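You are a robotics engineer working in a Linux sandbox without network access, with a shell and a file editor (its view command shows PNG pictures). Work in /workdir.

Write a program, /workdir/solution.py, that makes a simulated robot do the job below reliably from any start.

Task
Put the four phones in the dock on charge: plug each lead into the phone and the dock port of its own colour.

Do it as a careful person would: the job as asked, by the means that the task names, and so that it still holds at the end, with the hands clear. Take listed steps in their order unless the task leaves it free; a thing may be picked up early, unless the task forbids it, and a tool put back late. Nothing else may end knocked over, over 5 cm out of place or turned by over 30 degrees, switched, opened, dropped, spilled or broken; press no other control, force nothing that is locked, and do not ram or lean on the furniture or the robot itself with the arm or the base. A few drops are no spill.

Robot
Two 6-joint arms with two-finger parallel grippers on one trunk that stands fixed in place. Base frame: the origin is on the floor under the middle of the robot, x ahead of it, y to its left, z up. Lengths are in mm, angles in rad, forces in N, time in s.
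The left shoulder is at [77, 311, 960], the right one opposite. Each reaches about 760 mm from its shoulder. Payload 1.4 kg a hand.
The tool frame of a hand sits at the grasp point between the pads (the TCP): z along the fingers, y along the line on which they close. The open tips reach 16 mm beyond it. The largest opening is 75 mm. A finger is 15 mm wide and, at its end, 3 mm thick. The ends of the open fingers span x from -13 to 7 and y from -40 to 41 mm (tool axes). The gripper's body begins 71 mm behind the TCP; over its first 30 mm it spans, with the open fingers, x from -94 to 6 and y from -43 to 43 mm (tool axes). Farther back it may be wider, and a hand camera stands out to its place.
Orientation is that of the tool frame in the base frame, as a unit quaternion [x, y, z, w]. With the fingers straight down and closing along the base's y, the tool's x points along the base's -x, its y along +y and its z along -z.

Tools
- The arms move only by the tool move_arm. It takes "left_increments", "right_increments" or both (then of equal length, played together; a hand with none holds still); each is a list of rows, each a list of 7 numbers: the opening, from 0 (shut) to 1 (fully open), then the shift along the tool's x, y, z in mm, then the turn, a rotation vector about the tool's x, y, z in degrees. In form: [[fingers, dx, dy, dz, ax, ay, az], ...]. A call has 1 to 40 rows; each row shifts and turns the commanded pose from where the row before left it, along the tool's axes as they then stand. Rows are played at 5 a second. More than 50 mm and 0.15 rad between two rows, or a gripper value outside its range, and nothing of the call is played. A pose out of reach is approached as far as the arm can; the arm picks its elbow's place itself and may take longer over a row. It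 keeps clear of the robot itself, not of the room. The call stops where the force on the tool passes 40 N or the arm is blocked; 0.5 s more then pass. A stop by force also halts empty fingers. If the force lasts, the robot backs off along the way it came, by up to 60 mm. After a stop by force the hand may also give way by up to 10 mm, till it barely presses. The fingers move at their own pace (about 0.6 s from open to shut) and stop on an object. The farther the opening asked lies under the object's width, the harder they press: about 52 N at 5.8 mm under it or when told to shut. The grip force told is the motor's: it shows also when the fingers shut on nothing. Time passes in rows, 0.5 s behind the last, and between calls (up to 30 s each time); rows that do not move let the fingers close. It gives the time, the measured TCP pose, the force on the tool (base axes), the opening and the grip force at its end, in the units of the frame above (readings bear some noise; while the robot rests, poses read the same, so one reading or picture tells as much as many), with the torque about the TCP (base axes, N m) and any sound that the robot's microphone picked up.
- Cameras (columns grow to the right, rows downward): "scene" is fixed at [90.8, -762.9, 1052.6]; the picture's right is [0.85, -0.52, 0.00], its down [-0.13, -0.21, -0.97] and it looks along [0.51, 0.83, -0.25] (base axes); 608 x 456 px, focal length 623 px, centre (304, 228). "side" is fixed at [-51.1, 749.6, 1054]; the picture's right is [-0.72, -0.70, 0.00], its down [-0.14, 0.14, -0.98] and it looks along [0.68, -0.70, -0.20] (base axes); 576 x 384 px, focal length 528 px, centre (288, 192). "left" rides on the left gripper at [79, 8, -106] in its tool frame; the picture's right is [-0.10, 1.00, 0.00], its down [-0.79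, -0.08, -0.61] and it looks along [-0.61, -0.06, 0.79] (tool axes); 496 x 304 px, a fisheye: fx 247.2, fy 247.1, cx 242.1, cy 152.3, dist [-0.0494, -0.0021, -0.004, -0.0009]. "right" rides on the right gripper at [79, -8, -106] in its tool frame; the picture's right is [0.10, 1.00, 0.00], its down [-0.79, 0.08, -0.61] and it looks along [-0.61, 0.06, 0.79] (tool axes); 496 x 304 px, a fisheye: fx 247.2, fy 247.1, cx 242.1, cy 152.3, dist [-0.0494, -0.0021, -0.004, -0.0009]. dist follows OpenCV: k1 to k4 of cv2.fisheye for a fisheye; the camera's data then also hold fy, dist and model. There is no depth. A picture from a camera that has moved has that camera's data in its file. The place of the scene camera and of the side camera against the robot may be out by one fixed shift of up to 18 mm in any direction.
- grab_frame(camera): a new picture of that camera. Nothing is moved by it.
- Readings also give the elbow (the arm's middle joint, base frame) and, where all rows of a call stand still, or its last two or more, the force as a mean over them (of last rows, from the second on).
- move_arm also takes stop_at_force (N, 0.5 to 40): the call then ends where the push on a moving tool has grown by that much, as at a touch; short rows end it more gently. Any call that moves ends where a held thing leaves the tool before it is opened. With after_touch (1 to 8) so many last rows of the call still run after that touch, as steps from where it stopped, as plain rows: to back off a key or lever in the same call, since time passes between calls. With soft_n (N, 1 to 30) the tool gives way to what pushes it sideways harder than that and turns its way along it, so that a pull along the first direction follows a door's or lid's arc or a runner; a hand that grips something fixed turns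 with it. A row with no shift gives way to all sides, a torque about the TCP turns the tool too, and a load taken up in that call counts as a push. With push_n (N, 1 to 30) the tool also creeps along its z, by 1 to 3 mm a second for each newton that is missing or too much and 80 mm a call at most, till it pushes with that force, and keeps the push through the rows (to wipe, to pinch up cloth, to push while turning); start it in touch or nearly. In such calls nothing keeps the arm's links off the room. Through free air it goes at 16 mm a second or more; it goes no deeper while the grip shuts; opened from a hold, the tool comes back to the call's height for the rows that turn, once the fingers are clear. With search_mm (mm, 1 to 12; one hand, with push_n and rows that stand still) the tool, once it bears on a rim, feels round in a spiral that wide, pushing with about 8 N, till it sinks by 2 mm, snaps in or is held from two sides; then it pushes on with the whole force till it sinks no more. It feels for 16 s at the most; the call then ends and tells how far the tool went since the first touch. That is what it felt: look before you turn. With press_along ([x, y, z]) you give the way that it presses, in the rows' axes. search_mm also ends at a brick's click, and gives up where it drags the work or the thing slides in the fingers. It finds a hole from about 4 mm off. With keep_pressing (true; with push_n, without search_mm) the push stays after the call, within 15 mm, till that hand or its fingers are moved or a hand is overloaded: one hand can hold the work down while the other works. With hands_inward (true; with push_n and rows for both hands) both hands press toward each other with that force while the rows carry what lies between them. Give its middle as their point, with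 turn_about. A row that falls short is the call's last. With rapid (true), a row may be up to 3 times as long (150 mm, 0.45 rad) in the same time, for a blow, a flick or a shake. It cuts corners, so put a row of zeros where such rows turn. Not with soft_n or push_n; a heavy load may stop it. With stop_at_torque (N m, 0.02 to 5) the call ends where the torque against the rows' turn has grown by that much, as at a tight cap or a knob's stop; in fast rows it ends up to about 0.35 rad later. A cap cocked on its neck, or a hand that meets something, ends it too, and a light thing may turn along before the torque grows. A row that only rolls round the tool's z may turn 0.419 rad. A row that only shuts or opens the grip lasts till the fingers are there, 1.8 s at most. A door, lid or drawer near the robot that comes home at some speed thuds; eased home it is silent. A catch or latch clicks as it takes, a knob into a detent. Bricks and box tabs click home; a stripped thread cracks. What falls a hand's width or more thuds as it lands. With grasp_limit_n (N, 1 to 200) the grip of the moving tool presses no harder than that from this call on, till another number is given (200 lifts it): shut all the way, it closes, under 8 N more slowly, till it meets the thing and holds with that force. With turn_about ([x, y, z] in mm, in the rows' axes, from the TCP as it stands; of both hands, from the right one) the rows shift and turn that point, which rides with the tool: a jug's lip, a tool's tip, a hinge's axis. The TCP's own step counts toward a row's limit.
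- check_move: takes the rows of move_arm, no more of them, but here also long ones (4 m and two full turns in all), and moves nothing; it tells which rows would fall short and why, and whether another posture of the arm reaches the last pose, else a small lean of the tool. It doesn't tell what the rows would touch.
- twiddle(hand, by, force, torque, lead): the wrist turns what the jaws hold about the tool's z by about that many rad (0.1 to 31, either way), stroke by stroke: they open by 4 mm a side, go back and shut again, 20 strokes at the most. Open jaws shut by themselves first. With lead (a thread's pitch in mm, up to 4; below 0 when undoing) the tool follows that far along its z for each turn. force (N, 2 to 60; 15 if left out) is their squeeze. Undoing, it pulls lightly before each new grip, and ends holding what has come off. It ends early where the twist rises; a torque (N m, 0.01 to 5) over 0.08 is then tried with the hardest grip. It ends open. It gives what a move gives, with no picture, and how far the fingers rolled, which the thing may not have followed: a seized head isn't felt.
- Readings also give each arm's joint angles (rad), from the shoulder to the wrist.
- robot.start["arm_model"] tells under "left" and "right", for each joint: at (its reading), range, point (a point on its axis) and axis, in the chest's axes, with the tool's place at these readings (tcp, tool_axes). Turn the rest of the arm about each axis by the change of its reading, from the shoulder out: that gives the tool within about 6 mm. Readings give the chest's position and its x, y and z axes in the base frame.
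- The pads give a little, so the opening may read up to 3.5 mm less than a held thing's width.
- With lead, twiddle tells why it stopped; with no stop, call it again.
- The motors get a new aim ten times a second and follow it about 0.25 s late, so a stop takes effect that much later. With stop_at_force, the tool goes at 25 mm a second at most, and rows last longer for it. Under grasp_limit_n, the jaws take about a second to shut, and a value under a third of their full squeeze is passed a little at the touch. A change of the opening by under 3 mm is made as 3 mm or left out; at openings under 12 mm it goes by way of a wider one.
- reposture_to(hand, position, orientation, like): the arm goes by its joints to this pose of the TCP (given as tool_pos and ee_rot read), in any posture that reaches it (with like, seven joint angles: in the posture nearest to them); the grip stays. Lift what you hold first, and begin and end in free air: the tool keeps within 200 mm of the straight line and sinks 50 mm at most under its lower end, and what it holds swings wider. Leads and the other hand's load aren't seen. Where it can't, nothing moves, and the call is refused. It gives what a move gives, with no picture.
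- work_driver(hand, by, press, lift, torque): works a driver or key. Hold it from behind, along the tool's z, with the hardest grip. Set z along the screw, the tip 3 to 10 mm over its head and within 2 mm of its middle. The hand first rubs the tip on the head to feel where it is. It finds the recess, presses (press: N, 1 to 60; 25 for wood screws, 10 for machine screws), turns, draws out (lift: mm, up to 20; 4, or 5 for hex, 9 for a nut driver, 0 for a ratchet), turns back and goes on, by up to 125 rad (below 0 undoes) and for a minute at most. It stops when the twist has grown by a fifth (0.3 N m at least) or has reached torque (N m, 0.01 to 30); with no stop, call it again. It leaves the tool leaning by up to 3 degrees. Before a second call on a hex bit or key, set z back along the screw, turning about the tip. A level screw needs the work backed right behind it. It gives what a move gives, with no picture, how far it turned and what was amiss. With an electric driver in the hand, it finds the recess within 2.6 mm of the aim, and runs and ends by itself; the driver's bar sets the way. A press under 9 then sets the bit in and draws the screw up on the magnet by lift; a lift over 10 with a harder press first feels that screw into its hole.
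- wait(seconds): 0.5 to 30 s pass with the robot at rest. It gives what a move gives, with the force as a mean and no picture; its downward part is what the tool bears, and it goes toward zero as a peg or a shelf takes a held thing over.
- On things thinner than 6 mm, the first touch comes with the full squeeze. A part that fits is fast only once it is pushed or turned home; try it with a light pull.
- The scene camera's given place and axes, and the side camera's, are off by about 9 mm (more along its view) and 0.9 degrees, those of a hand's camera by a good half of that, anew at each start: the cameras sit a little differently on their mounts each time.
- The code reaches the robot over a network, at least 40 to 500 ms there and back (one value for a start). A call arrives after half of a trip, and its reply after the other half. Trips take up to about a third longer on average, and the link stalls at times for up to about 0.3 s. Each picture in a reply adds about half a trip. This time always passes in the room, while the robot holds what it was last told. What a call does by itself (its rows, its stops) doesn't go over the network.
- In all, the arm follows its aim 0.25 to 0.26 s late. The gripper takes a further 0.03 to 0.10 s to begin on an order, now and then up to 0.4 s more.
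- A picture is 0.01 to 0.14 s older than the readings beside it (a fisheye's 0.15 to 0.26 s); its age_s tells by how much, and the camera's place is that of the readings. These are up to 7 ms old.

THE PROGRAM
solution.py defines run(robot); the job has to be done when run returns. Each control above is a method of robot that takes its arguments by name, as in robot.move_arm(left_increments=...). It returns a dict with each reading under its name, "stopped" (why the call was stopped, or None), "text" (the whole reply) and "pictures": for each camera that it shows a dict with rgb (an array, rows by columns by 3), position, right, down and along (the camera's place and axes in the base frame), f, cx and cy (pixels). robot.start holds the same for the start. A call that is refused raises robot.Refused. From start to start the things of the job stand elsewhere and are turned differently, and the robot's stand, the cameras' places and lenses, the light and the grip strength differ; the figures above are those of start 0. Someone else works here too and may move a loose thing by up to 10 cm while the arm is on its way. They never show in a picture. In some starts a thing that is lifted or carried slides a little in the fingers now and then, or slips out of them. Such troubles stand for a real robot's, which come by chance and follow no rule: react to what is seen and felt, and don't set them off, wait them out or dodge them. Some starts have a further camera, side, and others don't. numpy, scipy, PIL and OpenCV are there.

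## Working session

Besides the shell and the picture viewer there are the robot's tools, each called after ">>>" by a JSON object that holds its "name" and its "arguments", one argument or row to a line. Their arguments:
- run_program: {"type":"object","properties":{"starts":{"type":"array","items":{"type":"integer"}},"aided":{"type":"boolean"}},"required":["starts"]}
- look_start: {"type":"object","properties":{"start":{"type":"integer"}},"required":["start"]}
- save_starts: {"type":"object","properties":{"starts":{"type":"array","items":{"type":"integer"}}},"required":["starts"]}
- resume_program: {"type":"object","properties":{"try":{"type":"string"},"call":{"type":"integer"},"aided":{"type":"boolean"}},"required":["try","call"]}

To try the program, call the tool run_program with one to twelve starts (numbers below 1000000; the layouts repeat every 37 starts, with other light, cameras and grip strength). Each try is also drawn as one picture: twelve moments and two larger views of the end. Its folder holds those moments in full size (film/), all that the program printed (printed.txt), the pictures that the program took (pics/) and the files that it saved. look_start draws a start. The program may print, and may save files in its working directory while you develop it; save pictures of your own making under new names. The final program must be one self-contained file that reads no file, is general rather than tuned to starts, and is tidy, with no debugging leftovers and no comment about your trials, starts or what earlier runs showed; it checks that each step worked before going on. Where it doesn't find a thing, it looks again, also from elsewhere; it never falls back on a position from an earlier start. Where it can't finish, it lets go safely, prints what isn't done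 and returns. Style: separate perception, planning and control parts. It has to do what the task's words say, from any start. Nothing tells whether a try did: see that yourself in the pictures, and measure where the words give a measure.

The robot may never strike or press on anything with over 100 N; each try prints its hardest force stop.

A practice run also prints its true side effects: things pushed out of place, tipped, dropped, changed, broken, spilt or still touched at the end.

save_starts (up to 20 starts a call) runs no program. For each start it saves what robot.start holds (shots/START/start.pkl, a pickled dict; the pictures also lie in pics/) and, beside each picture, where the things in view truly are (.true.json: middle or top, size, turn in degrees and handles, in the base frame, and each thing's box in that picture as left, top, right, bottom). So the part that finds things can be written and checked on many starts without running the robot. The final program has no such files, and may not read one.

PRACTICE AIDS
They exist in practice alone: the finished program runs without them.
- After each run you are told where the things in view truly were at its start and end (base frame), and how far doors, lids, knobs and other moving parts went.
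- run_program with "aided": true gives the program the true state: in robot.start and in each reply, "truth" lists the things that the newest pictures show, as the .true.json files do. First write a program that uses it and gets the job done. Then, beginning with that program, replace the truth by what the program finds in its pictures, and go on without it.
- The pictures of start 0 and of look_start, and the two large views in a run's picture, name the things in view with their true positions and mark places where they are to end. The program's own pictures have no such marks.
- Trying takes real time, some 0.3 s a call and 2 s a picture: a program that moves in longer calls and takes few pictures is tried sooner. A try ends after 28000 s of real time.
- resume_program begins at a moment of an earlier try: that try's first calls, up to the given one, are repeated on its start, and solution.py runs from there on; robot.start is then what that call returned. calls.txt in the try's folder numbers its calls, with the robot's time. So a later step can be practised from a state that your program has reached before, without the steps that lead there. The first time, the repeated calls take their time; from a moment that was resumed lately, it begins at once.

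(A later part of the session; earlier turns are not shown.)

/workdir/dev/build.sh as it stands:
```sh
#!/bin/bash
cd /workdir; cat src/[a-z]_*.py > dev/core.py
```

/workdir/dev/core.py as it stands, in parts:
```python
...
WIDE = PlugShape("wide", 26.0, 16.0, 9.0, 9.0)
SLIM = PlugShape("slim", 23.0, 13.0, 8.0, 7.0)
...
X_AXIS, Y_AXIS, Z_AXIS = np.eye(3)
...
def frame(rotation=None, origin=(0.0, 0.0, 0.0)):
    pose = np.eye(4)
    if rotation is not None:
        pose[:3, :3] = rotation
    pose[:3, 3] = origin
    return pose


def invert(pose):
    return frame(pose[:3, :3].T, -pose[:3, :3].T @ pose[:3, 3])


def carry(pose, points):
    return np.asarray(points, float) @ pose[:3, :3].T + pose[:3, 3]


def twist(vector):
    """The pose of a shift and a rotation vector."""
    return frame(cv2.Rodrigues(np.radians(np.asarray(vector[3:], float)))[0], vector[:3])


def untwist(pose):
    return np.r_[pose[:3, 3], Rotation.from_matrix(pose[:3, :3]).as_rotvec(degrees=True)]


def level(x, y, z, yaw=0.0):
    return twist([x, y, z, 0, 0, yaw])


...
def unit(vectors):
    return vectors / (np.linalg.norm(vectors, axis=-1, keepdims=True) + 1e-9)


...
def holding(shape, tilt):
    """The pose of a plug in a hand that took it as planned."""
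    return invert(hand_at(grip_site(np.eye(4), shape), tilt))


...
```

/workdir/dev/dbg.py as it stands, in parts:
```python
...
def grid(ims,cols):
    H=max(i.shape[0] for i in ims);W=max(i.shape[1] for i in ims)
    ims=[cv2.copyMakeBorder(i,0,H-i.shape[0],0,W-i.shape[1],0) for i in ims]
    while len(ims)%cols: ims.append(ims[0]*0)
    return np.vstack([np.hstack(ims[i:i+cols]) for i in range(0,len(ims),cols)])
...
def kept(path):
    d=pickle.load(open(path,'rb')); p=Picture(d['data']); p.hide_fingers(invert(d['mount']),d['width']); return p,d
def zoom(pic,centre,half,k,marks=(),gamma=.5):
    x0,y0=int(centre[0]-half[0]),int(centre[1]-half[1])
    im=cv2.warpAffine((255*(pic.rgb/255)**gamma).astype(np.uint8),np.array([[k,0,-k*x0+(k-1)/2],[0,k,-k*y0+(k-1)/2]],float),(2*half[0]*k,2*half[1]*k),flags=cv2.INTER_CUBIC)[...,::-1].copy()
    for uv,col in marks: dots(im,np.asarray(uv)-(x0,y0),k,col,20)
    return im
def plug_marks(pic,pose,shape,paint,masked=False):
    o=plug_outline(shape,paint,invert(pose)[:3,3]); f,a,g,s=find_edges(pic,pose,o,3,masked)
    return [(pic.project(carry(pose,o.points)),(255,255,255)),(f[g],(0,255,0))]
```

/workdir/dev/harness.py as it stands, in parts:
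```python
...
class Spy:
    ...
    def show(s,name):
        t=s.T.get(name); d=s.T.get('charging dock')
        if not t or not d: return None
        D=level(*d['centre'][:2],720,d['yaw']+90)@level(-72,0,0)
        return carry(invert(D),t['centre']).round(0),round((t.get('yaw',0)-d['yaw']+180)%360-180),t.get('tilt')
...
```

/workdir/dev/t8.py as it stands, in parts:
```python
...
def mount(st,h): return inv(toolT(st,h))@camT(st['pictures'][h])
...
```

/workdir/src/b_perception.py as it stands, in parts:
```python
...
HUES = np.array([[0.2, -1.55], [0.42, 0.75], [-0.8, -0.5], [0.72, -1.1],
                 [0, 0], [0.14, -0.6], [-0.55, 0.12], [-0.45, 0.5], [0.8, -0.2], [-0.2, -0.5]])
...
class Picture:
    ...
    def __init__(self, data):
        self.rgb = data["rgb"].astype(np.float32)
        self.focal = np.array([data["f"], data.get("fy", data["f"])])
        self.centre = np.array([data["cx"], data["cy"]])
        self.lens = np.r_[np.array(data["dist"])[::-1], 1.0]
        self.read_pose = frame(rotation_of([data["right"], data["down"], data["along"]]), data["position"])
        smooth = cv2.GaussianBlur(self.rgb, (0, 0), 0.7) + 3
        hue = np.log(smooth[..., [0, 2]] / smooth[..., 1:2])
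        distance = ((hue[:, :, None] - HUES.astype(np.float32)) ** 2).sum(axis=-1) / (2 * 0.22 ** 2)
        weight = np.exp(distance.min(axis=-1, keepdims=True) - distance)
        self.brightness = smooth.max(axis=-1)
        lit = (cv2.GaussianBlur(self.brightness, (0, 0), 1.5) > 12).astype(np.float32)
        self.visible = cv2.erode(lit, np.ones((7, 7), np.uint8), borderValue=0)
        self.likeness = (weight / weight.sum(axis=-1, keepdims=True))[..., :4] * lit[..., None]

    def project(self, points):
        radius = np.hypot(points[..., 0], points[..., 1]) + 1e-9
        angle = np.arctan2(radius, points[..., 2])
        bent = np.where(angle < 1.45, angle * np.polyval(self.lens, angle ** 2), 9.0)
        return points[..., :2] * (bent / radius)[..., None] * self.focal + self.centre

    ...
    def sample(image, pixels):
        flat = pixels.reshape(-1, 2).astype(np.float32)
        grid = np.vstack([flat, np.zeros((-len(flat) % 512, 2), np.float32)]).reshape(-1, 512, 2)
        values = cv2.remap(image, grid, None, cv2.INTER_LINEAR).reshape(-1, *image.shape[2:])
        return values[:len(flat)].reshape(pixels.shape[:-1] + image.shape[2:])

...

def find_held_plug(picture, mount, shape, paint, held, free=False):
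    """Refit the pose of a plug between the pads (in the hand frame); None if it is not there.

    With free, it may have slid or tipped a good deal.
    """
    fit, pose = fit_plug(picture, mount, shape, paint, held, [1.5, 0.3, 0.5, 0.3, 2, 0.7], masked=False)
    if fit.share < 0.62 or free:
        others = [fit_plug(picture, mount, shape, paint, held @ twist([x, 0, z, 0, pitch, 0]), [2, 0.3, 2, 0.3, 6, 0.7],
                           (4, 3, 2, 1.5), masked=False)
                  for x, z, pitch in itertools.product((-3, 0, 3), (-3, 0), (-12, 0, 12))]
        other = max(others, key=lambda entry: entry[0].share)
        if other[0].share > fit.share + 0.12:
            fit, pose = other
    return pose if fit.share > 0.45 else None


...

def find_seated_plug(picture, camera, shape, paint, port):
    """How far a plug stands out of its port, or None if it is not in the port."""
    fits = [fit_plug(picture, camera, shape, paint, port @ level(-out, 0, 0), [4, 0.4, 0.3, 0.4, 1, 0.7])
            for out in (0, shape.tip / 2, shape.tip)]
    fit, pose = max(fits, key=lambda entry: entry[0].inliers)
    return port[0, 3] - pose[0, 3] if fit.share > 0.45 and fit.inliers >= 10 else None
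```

```bash
cd /workdir; cat runs/017_start10/out.txt | cut -c1-210
```

```text
     look 5 left [328.  90. 200.  -0. -15.  -0.] [0. 0. 0. 0. 0. 0.] None
     look 11 left [-44.  97. 164.   1.  -3.   1.] [ 10.8  -1.7 -14.6  -1.3   1.4  -1.2] (296, 0.9)
20 located left [419.8  -2.  720.4   2.5  -0.1   0.1   0.2   1.7   0.   -2.2] [-1.7  1.6 17.7]
     look 25 right [328. -90. 201.   0. -15.  -0.] [0. 0. 0. 0. 0. 0.] None
     look 31 right [-15. -99. 150.   1.  -2.   1.] [-15.6   0.9   1.6  -1.3   3.1  -1. ] (263, 0.89)
     look 34 right [-27. -31. 128.   0. -15.   1.] [ 6.  -1.7 -1.  -0.9  0.1 -0.2] (324, 0.94)
40 located right [413.7   2.7 716.8   2.2  -0.    0.6   0.7   1.5  -2.2   3.8] [ 1.8 -0.1  2.6]
== connect 1 t 21
frozen job042 at call 42
   45 plugs purple [('wide', array([128., 295.,   5.,  -6.]), 1.0), ('slim', array([124., 252.,   4.,  -8.]), 0.99)]
   46 grip wide (30, np.float64(30.0))
     look 48 left [108. 295.  27.  -6. -30.   0.] [0. 0. 0. 0. 0. 0.] None
   48 plugs purple [('wide', array([129., 294.,   3.,  -6.]), 0.94), ('slim', array([124., 251.,   3.,  -7.]), 0.66)]
   49 grip wide (30, np.float64(30.0))
   53 touch [107.2 295.5   0.6  -5.4 -30.4   0. ] aim [106.8 295.8] [-4.5 -0.4  7.6]
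     look 54 left [107. 296.   1.  -5. -30.   0.] [0. 0. 0. 0. 0. 0.] None
   61 touch [103.3 295.8   0.1  -5.9 -30.1   0.1] aim [103.7 295.4] [-4.1  0.   7.3]
     look 62 left [103. 296.   0.  -6. -30.   0.] [0. 0. 0. 0. 0. 0.] None
63 picked wide w 14.8 [-0.8  0.  -0.  -0.1  0.1  0. ] [0.71, 0.6]
     67 tip [-13.4   1.5  24.2  -0.3   1.3   0.1] moved [ 0.1 -0.7  1.4] (0.66, 0.71) (199, 0.86) F [ 0.3  0.5 -1.4] (array([-33.,  84.,  46.]), -1, 90)
75 hold [ 70. -82.  70.   0. -10.   0.] [ 63.  -83.5  47.6   0.1  -8.9  -0.5] [-1.4 -0.8 24.8]
     78 tip [-1.9 -1.   0.3 -0.5 -0.3  0. ] moved [ 0.6 -0.4  0.3] [0.69] (168, 0.88) F [ 0.8 -1.3 -0.6] (array([-22.,  81.,  22.]), 0, 91)
     82 tip [-1.4 -0.7  0.3 -0.3 -0.  -0.2] moved [ 0.5 -0.3 -0. ] [0.69] (168, 0.89) F [0.1 0.8 0.8] (array([-22.,  82.,  22.]), 0, 91)
     86 tip [-0.8  0.   0.2  0.2  0.   0.2] moved [ 0.5 -0.2 -0. ] [0.77] (165, 0.89) F [-1.4  2.1  0.2] (array([-22.,  82.,  22.]), 1, 91)
   86 lined up
     88 tip [ 0.7  0.5 -0.3 -0.1 -0.7  0.2] moved [ 0.3 -0.3 -0.1] [0.77] (164, 0.89) F [-4.4  1.2 -2.1] (array([-21.,  83.,  22.]), 1, 91)
     90 tip [ 0.6  0.7 -0.1  0.1 -0.3  0.3] moved [ 0.2 -0.3  0. ] [0.8] (163, 0.89) F [-6.  -2.5 -6.4] (array([-21.,  83.,  22.]), 1, 90)
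     92 tip [ 2.3 -0.3 -0.3 -0.2  0.4 -0.5] moved [ 0.2 -0.6  0.7] [0.83] (162, 0.87) F [-6.6 -4.2 -7.5] (array([-19.,  82.,  22.]), 1, 90)
     94 tip [ 5.9 -0.5  0.1  0.2  1.7  0.1] moved [ 1.7 -2.2  2. ] (0.49, 0.63) (166, 0.88) F [-15.    0.6  -6.1] (array([-18.,  82.,  24.]), 1, 86)
     96 tip [ 6.6 -0.5 -0.6  0.2  3.9  0.2] moved [ 2.  -3.4  4.1] (0.49, 0.71) (166, 0.88) F [-17.9  -1.9  -7.4] (array([-17.,  82.,  24.]), 1, 84)
     98 tip [ 7.5 -0.5 -1.   0.2  5.   0.2] moved [ 2.5 -4.1  5.2] (0.49, 0.71) (167, 0.88) F [-20.2  -2.9  -5.9] (array([-17.,  82.,  24.]), 1, 83)
   99 pushed 7.512382233988792
     look 105 left [-23.  82.  54.   1. -31.   1.] [-6.7  1.5  0.6 -0.4 -0.3 -0.8] (264, 0.85)
105 seated wide purple 0.6945966451849017 [0.91, 0.86, 0.86] {'wide': (array([-18.,  82.,  20.]), 1, 95), 'slim': (array([-56., 157.,   4.]), 65, 90)}
   108 plugs purple [('slim', array([-52., 168.,   4.,  66.]), 1.0)]
   109 grip slim (30, np.float64(27.0))
   111 plugs purple [('slim', array([-51., 168.,   4.,  66.]), 0.97)]
   112 grip slim (30, np.float64(27.0))
   117 touch [-57.7 152.5   0.8  65.6 -29.8  -0.3] aim [-59.1 151.3] [-1.3 -0.9  7.5]
   124 touch [-60.  149.4   1.6  65.8 -30.3  -0.1] aim [-60.1 149.1] [-1.9  1.3 10. ]
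126 picked slim w 11.9 [-1.5 -0.  -0.1  0.1  0.4 -0. ] [0.94, 0.97]
     130 tip [-14.    0.1  23.2  -0.5   2.1   0.7] moved [ 0.3 -0.5  1.8] (0.67, 0.7) (277, 0.9) F [ 0.3 -0.3 -1.8] (array([-33.,  42.,  74.]), 0, 90)
   130 phone None
138 hold [  70. -164.   70.    0.  -10.    0.] [  65.5 -164.3   48.7   -0.    -8.7   -0.1] [-1.1 -0.8 24.9]
     142 tip [-3.2 -1.2  0.2 -0.5 -2.5  0.1] moved [ 0.7  0.6 -2.5] [0.67] (249, 0.89) F [ 1.2 -0.3 -0.3] (array([-23.,  40.,  50.]), 0, 92)
     146 tip [-1.5  0.1  0.4  0.2 -0.5  0.2] moved [ 0.2 -0.1 -0.6] [0.73] (248, 0.87) F [-0.8  1.6 -0.2] (array([-21.,  41.,  51.]), 1, 90)
   146 lined up
     148 tip [ 0.6  0.5 -0.  -0.3  1.1  0.2] moved [-0.  -0.6  1.6] [0.76] (250, 0.87) F [-4.5 -1.5  1.9] (array([-19.,  42.,  51.]), 0, 90)
     150 tip [ 1.1  0.3  0.1 -0.   1.3  0.1] moved [ 0.1 -0.6  1.4] [0.76] (250, 0.87) F [-8.5 -0.5  2. ] (array([-19.,  42.,  51.]), 0, 89)
     152 tip [ 3.4 -0.1  0.8  0.3 -0.9  0.1] moved [ 0.4 -0.1 -0.4] [0.7] (254, 0.88) F [-10.4  -2.4   2.6] (array([-17.,  41.,  51.]), 1, 90)
       153 heard: snap
     154 tip [ 6.8 -0.1  1.7  0.1 -0.1  0.4] moved [ 0.3 -0.5  0.9] [0.67] (254, 0.88) F [-12.9  -3.7  -1. ] (array([-13.,  42.,  52.]), 0, 90)
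     156 tip [6.8 0.  2.  0.2 0.6 0. ] moved [ 0.3 -0.4  0.7] [0.67] (251, 0.86) F [-16.7  -2.2  -1. ] (array([-13.,  42.,  53.]), 0, 89)
   157 pushed 6.798545017566301
     look 163 left [-18.  41.  79.   0. -29.   0.] [-5.3  2.2  1.4 -0.5 -0.8 -0.7] (282, 0.85)
163 seated slim purple -0.261224421725899 [1.0, 1.0, 0.58] {'wide': (array([-18.,  39.,  10.]), 0, 85), 'slim': (array([-13.,  42.,  51.]), 0, 90)}
== connect 0 t 126
frozen job163 at call 163
   166 plugs yellow [('wide', array([128., 393.,   3., -15.]), 0.92)]
   167 grip wide (30, np.float64(30.0))
     look 169 left [109. 397.  28. -15. -30.  -0.] [0. 0. 0. 0. 0. 0.] None
   169 plugs yellow [('wide', array([128., 388.,   3., -17.]), 0.93), ('slim', array([116., 347.,   2., -16.]), 0.86)]
   170 grip wide (30, np.float64(30.0))
   175 touch [106.5 394.2   1.  -16.7 -30.1   0.1] aim [107.  393.9] [-2.1 -0.2  7.1]
     look 176 left [107. 394.   1. -17. -30.   0.] [0. 0. 0. 0. 0. 0.] None
   182 touch [103.5 398.2   1.  -15.2 -29.8   0.3] aim [103.2 396.5] [-1.7 -0.8  6.2]
     look 183 left [103. 398.   1. -15. -30.   0.] [0. 0. 0. 0. 0. 0.] None
184 picked wide w 14.8 [-0.9  0.   0.1 -0.3 -0.2 -0. ] [0.83, 0.83]
     188 tip [-12.9  -1.1  30.7  -0.4 -17.2   0. ] moved [  0.6   0.6 -17.9] (0.63, 0.77) (181, 0.81) F [ 0.7  0.  -2. ] (array([-32., 164.,  48.]), -1, 90)
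196 hold [ 70.   0.  70.  33. -22.   0.] [ 62.5  -3.5  45.2  33.1 -20.5   0.2] [ 0.2 -0.6 26.4]
     199 tip [ 1.3 -1.  -8.2 -0.2 16.9 -0.3] moved [ 4.1 -4.9 17.1] (0.6, 0.83) (135, 0.75) F [-1.5  0.2  0.7] (array([-22., 164.,  23.]), 0, 73)
     202 tip [-2.8 -1.   1.  -0.4 -0.5 -0.1] moved [ 0.   0.  -0.5] (0.57, 0.63) (121, 0.76) F [0.1 0.4 0.1] (array([-28., 165.,  25.]), 0, 90)
     206 tip [-1.6  0.3  1.   0.  -0.7  0.1] moved [ 0.   0.2 -0.8] [0.63] (112, 0.74) F [ 0.9  0.5 -2.4] (array([-27., 166.,  25.]), 0, 89)
   206 lined up
     208 tip [ 3.8 -1.6  4.7  0.1  0.3  0.1] moved [-0.  -0.4  1.5] [0.69] (110, 0.71) F [-4.3  1.4  0.7] (array([-21., 163.,  29.]), 1, 90)
     210 tip [ 3.9 -1.7  5.1  0.1  1.3 -0. ] moved [ 0.  -0.4  1.3] [0.74] (120, 0.75) F [-10.1   0.7   1.7] (array([-21., 163.,  30.]), 0, 89)
     212 tip [ 4.  -1.6  3.8 -0.3  1.2 -0. ] moved [ 0.  -0.3  0.9] [0.77] (117, 0.74) F [-9.8 -1.6  1.8] (array([-21., 163.,  29.]), 0, 88)
     214 tip [ 3.8 -1.4  4.  -0.   0.8  0.2] moved [-0.1 -0.2  0.9] [0.77] (111, 0.71) F [-16.8  -0.2   1.2] (array([-21., 163.,  29.]), 0, 89)
     216 tip [ 3.9 -1.3  4.  -0.2  0.6  0.4] moved [ 0.1 -0.3  0.8] [0.74] (114, 0.74) F [-17.7  -3.9  -0.6] (array([-21., 164.,  29.]), 0, 89)
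     218 tip [ 4.1 -1.2  4.1  0.1  1.4 -0. ] moved [-0.  -0.3  1. ] [0.8] (118, 0.74) F [-20.3  -3.9  -2. ] (array([-22., 164.,  29.]), 0, 88)
   !! 219 stopped in row 12 (left hand): the arm was blocked; the commanded pose is now the measured one []
219 TROUBLE in push_in the left arm was held up
Traceback (most recent call last):
  File "solution.py", line 5, in run
    try: core.run(robot)
         ~~~~~~~~^^^^^^^
  File "/workdir/dev/core.py", line 1158, in run
    job.connect(slot)
    ~~~~~~~~~~~^^^^^^
  File "/workdir/dev/harness.py", line 60, in g
    try: r=f(*a,**k)
           ~^^^^^^^^
  File "/workdir/dev/core.py", line 1151, in connect
    self.plug_in(slot, grip.plug.shape, pick_up(arm, grip, arm.paints[slot]))
    ~~~~~~~~~~~~^^^^^^^^^^^^^^^^^^^^^^^^^^^^^^^^^^^^^^^^^^^^^^^^^^^^^^^^^^^^^
  File "/workdir/dev/core.py", line 1137, in plug_in
    insert(arm, shape, arm.paints[slot], held, port)
    ~~~~~~^^^^^^^^^^^^^^^^^^^^^^^^^^^^^^^^^^^^^^^^^^
  File "/workdir/dev/harness.py", line 60, in g
    try: r=f(*a,**k)
           ~^^^^^^^^
  File "/workdir/dev/core.py", line 1044, in insert
    if push_in(arm, shape, paint, held, aim) > shape.tip - 2.0:
       ~~~~~~~^^^^^^^^^^^^^^^^^^^^^^^^^^^^^^
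  File "/workdir/dev/harness.py", line 60, in g
    try: r=f(*a,**k)
           ~^^^^^^^^
  File "/workdir/dev/core.py", line 1028, in push_in
    arm.press(aim @ level(*place) @ level(-shape.tip, 0, 0) @ invert(held), (wanted - force) * X_AXIS,
    ~~~~~~~~~^^^^^^^^^^^^^^^^^^^^^^^^^^^^^^^^^^^^^^^^^^^^^^^^^^^^^^^^^^^^^^^^^^^^^^^^^^^^^^^^^^^^^^^^^
  File "/workdir/dev/core.py", line 872, in press
    self.play([self.chain.forward(aim)[0]])
    ~~~~~~~~~^^^^^^^^^^^^^^^^^^^^^^^^^^^^^^
  File "/workdir/dev/core.py", line 832, in play
    raise Trouble(f"the {self.side} arm was held up")
core.Trouble: the left arm was held up

time 187.2112114429474
```

```bash
cd /workdir; cat > dev/u10.py <<'E'
from dbg import *
ims=[]
for n,shape,paint,dx in ((67,WIDE,1,-.8),(78,WIDE,1,-.8),(86,WIDE,1,-.8),(98,WIDE,1,-.8),(130,SLIM,1,-1.5),(146,SLIM,1,-1.5),(156,SLIM,1,-1.5),(188,WIDE,0,-.9),(199,WIDE,0,-.9),(202,WIDE,0,-.9),(206,WIDE,0,-.9),(218,WIDE,0,-.9)):
    p,d=kept(f'runs/017_start10/{n:03d}_left.pkl')
    held=holding(shape,30)@level(dx,0,0); pose=invert(d['mount'])@held
    c=p.project(carry(pose,[[-12,0,0]]))[0]
    im=zoom(p,c,(32,32),7,plug_marks(p,pose,shape,paint)[:1],.6); cv2.putText(im,str(n),(5,20),0,.7,(0,0,255),2); ims.append(im)
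cv2.imwrite('v/u10.png',grid(ims,4))
E
python dev/u10.py
```

```text
(no output)
```

View /workdir/v/u10.png

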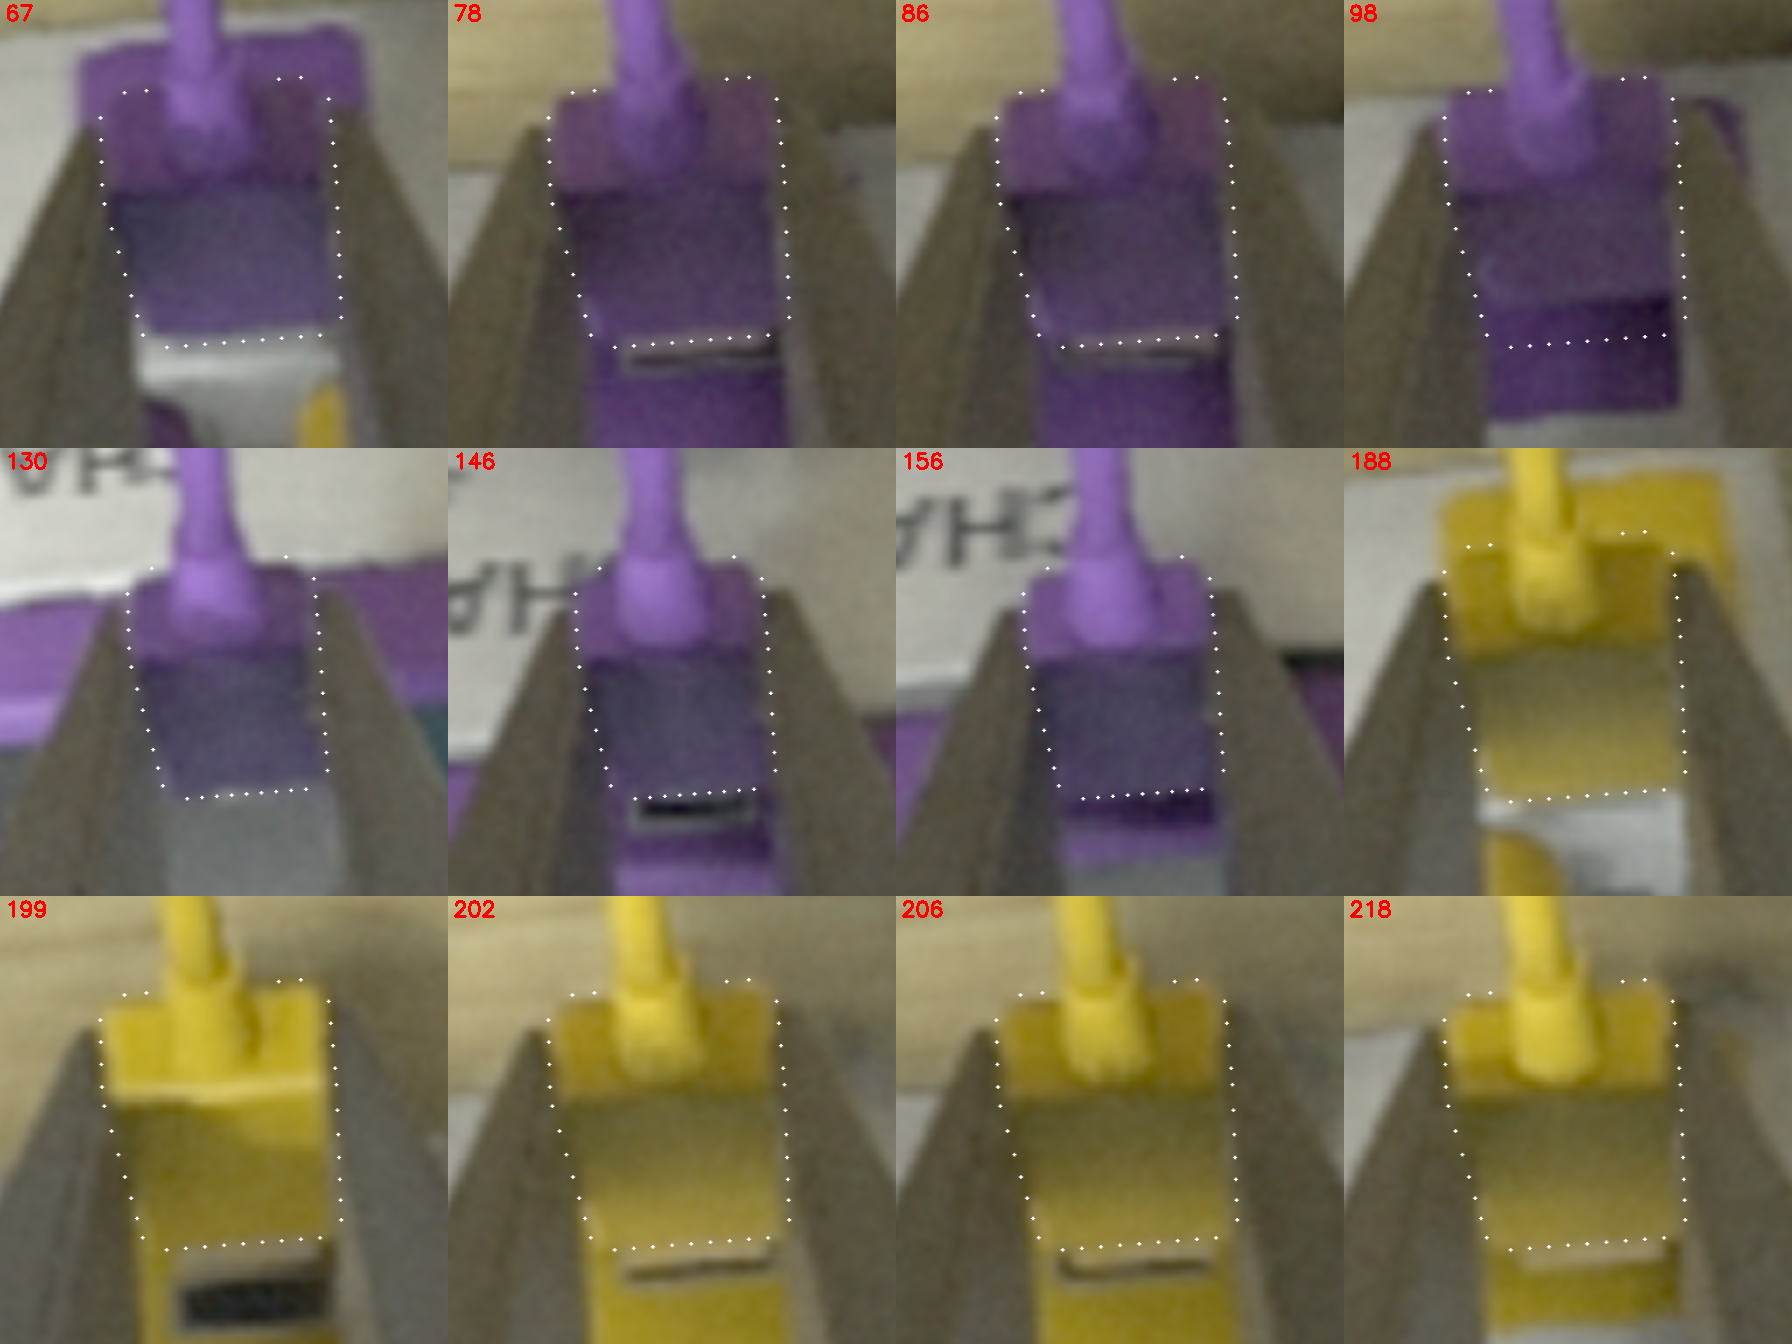

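```bash
cd /workdir; python - <<'E'
b=open('src/b_perception.py').read()
old=b[b.index('def find_held_plug'):b.index('def find_seated_plug')]
new='''def find_held_plug(picture, mount, shape, paint, held):
    """The pose of a plug between the pads (in the hand frame), or None if it does not show.

    It was taken as held, but may have slid or tipped since. That shows in its lower rear edge
    and its upper front edge, provided that its own colour is not behind it.
    """
    eye = carry(invert(held), mount[:3, 3])
    middle = frame(origin=(-shape.length / 2, 0, 0))
    across = unit(np.cross(eye - middle[:3, 3], Y_AXIS))
    rear = [[-shape.length + 0.3, side * (shape.width / 2 - y), 0.3 - shape.height / 2] for side in (1, -1) for y in (1.2, 2.0)]
    front = [[-0.3, y, shape.height / 2 - 0.3] for y in np.linspace(-0.3, 0.3, 4) * shape.width]
    slides, pitches = np.meshgrid(np.arange(-7, 7.1, 0.2), np.arange(-20, 26.1, 0.5))
    poses = [held @ middle @ twist([*slide * across, 0, pitch, 0]) @ invert(middle)
             for slide, pitch in zip(slides.ravel(), pitches.ravel())]
    edges = picture.project(np.array([carry(invert(mount) @ pose, rear + front) for pose in poses])).reshape(-1, 2, 4, 2)
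    outward = unit((edges - edges[:, ::-1]).mean(axis=2, keepdims=True))
    tint = picture.hue @ unit(HUES[paint]).astype(np.float32)
    steps = sum(picture.sample(tint, edges - far * outward) - picture.sample(tint, edges + far * outward) for far in (1, 2))
    steps = steps.mean(axis=2) / 2
    score = np.sqrt(np.maximum(steps, 0)).sum(axis=1) - 0.002 * (slides.ravel() ** 2 + (pitches.ravel() / 4) ** 2)
    best = score.argmax()
    if steps[best].min() < 0.1:
        return None
    ends = [[-shape.length, 0, 0], [0, 0, 0]]
    return poses[best] if np.abs(carry(poses[best], ends) - carry(held, ends)).max() > 0.9 else held


'''
b=b.replace(old,new)
b=b.replace('''        hue = np.log(smooth[..., [0, 2]] / smooth[..., 1:2])
        distance = ((hue[:, :, None]''','''        self.hue = np.log(smooth[..., [0, 2]] / smooth[..., 1:2])
        distance = ((self.hue[:, :, None]''')
open('src/b_perception.py','w').write(b)
E
bash dev/build.sh; cat > dev/u11.py <<'E'
from dbg import *
ims=[]
for n,shape,paint,dx in ((67,WIDE,1,-.8),(78,WIDE,1,-.8),(86,WIDE,1,-.8),(98,WIDE,1,-.8),(130,SLIM,1,-1.5),(146,SLIM,1,-1.5),(156,SLIM,1,-1.5),(188,WIDE,0,-.9),(199,WIDE,0,-.9),(202,WIDE,0,-.9),(206,WIDE,0,-.9),(218,WIDE,0,-.9)):
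    p,d=kept(f'runs/017_start10/{n:03d}_left.pkl')
    held=holding(shape,30)@level(dx,0,0); t=time.time()
    h=find_held_plug(p,d['mount'],shape,paint,held); print(n,None if h is None else untwist(invert(held)@h),time.time()-t)
for f in glob.glob('runs/009_start10/*grey.pkl')+glob.glob('runs/009_start10/*lifted.pkl'):
    p,d=kept(f)
    for off in ([0,0,0,0,0,0],[0,0,2,0,0,0],[3,0,0,0,0,0],[0,0,0,0,10,0],[0,0,-3,0,-8,0]):
        h=find_held_plug(p,d['mount'],WIDE,1,d['held']@twist(off)); print(f[-12:],off,None if h is None else untwist(invert(d['held'])@h))
E
python dev/u11.py
```

```text
67 [-1.15  0.   -0.14  0.   -8.    0.  ] 0.16654133796691895
78 [0. 0. 0. 0. 0. 0.] 0.16604280471801758
86 [0. 0. 0. 0. 0. 0.] 0.17156314849853516
98 [  0.34   0.     6.57   0.   -20.     0.  ] 0.16805529594421387
130 [ 0.16  0.   -0.55  0.    4.5   0.  ] 0.16956782341003418
146 [0. 0. 0. 0. 0. 0.] 0.16848063468933105
156 [  0.58   0.     6.12   0.   -19.5    0.  ] 0.16752052307128906
188 [ -1.34   0.     0.87   0.   -12.5    0.  ] 0.16861820220947266
199 [0. 0. 0. 0. 0. 0.] 0.16732192039489746
202 [ 0.25  0.   -0.38  0.    4.    0.  ] 0.17764759063720703
206 [ 0.26  0.   -0.26  0.    3.5   0.  ] 0.16926908493041992
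218 [  0.89   0.     6.74   0.   -17.5    0.  ] 0.16896772384643555
029_grey.pkl [0, 0, 0, 0, 0, 0] [0. 0. 0. 0. 0. 0.]
029_grey.pkl [0, 0, 2, 0, 0, 0] [-0.68  0.   -0.03  0.    3.5   0.  ]
029_grey.pkl [3, 0, 0, 0, 0, 0] [ 2.43  0.   -1.4   0.    1.5   0.  ]
029_grey.pkl [0, 0, 0, 0, 10, 0] [-0.66  0.   -0.13  0.    3.5   0.  ]
029_grey.pkl [0, 0, -3, 0, -8, 0] [ 2.35  0.   -1.35  0.    1.5   0.  ]
7_lifted.pkl [0, 0, 0, 0, 0, 0] [0. 0. 0. 0. 0. 0.]
7_lifted.pkl [0, 0, 2, 0, 0, 0] [-0.68  0.   -0.03  0.    3.5   0.  ]
7_lifted.pkl [3, 0, 0, 0, 0, 0] [ 2.44  0.   -1.29  0.    1.    0.  ]
7_lifted.pkl [0, 0, 0, 0, 10, 0] [-0.66  0.   -0.02  0.    3.    0.  ]
7_lifted.pkl [0, 0, -3, 0, -8, 0] [ 2.35  0.   -1.24  0.    1.    0.  ]
```

```bash
cd /workdir; ls; ls src dev runs; wc -l src/*; cat dev/build.sh; cat solution.py
```

```text
dev
pics
runs
shots
solution.py
src
start0
v
dev:
__pycache__
build.sh
core.py
core_old.py
crop.py
dbg.py
docks.pkl
fit.py
harness.py
kin.py
mont.py
old_perception1.py
sheet.py
summ.py
t1.py
t10.py
t11.py
t12.py
t13.py
t14.py
t15.py
t16.py
t17.py
t18.py
t19.py
t2.py
t3.py
t4.py
t5.py
t6.py
t7.py
t8.py
t9.py
truths.pkl
u1.py
u10.py
u11.py
u2.pkl
u2.py
u3.py
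u4.py
u5.py
u6.py
u7.py
u8.py
u9.py
vis.py
xlib.py

runs:
003_start4
004_start10
005_start10
005_start29
005_start31
006_start10
007_start29
008_start10
009_start10
010_start10
011_start10
012_start10
013_start10
014_start0
014_start16
014_start2
014_start20
014_start28
014_start36
014_start4
014_start5
014_start6
015_start0
016_start4
017_start10

src:
a_head.py
b_perception.py
c_model.py
d_planning.py
e_control.py
f_job.py
  118 src/a_head.py
  412 src/b_perception.py
  111 src/c_model.py
  121 src/d_planning.py
  289 src/e_control.py
  108 src/f_job.py
 1159 total
#!/bin/bash
cd /workdir; cat src/[a-z]_*.py > dev/core.py
import sys; sys.path.insert(0,'/workdir/dev')
from harness import *
def run(robot):
    robot=Spy(robot); instrument()
    try: core.run(robot)
    except Exception: P(traceback.format_exc())
    P('time',time.time()-robot.t0)
```

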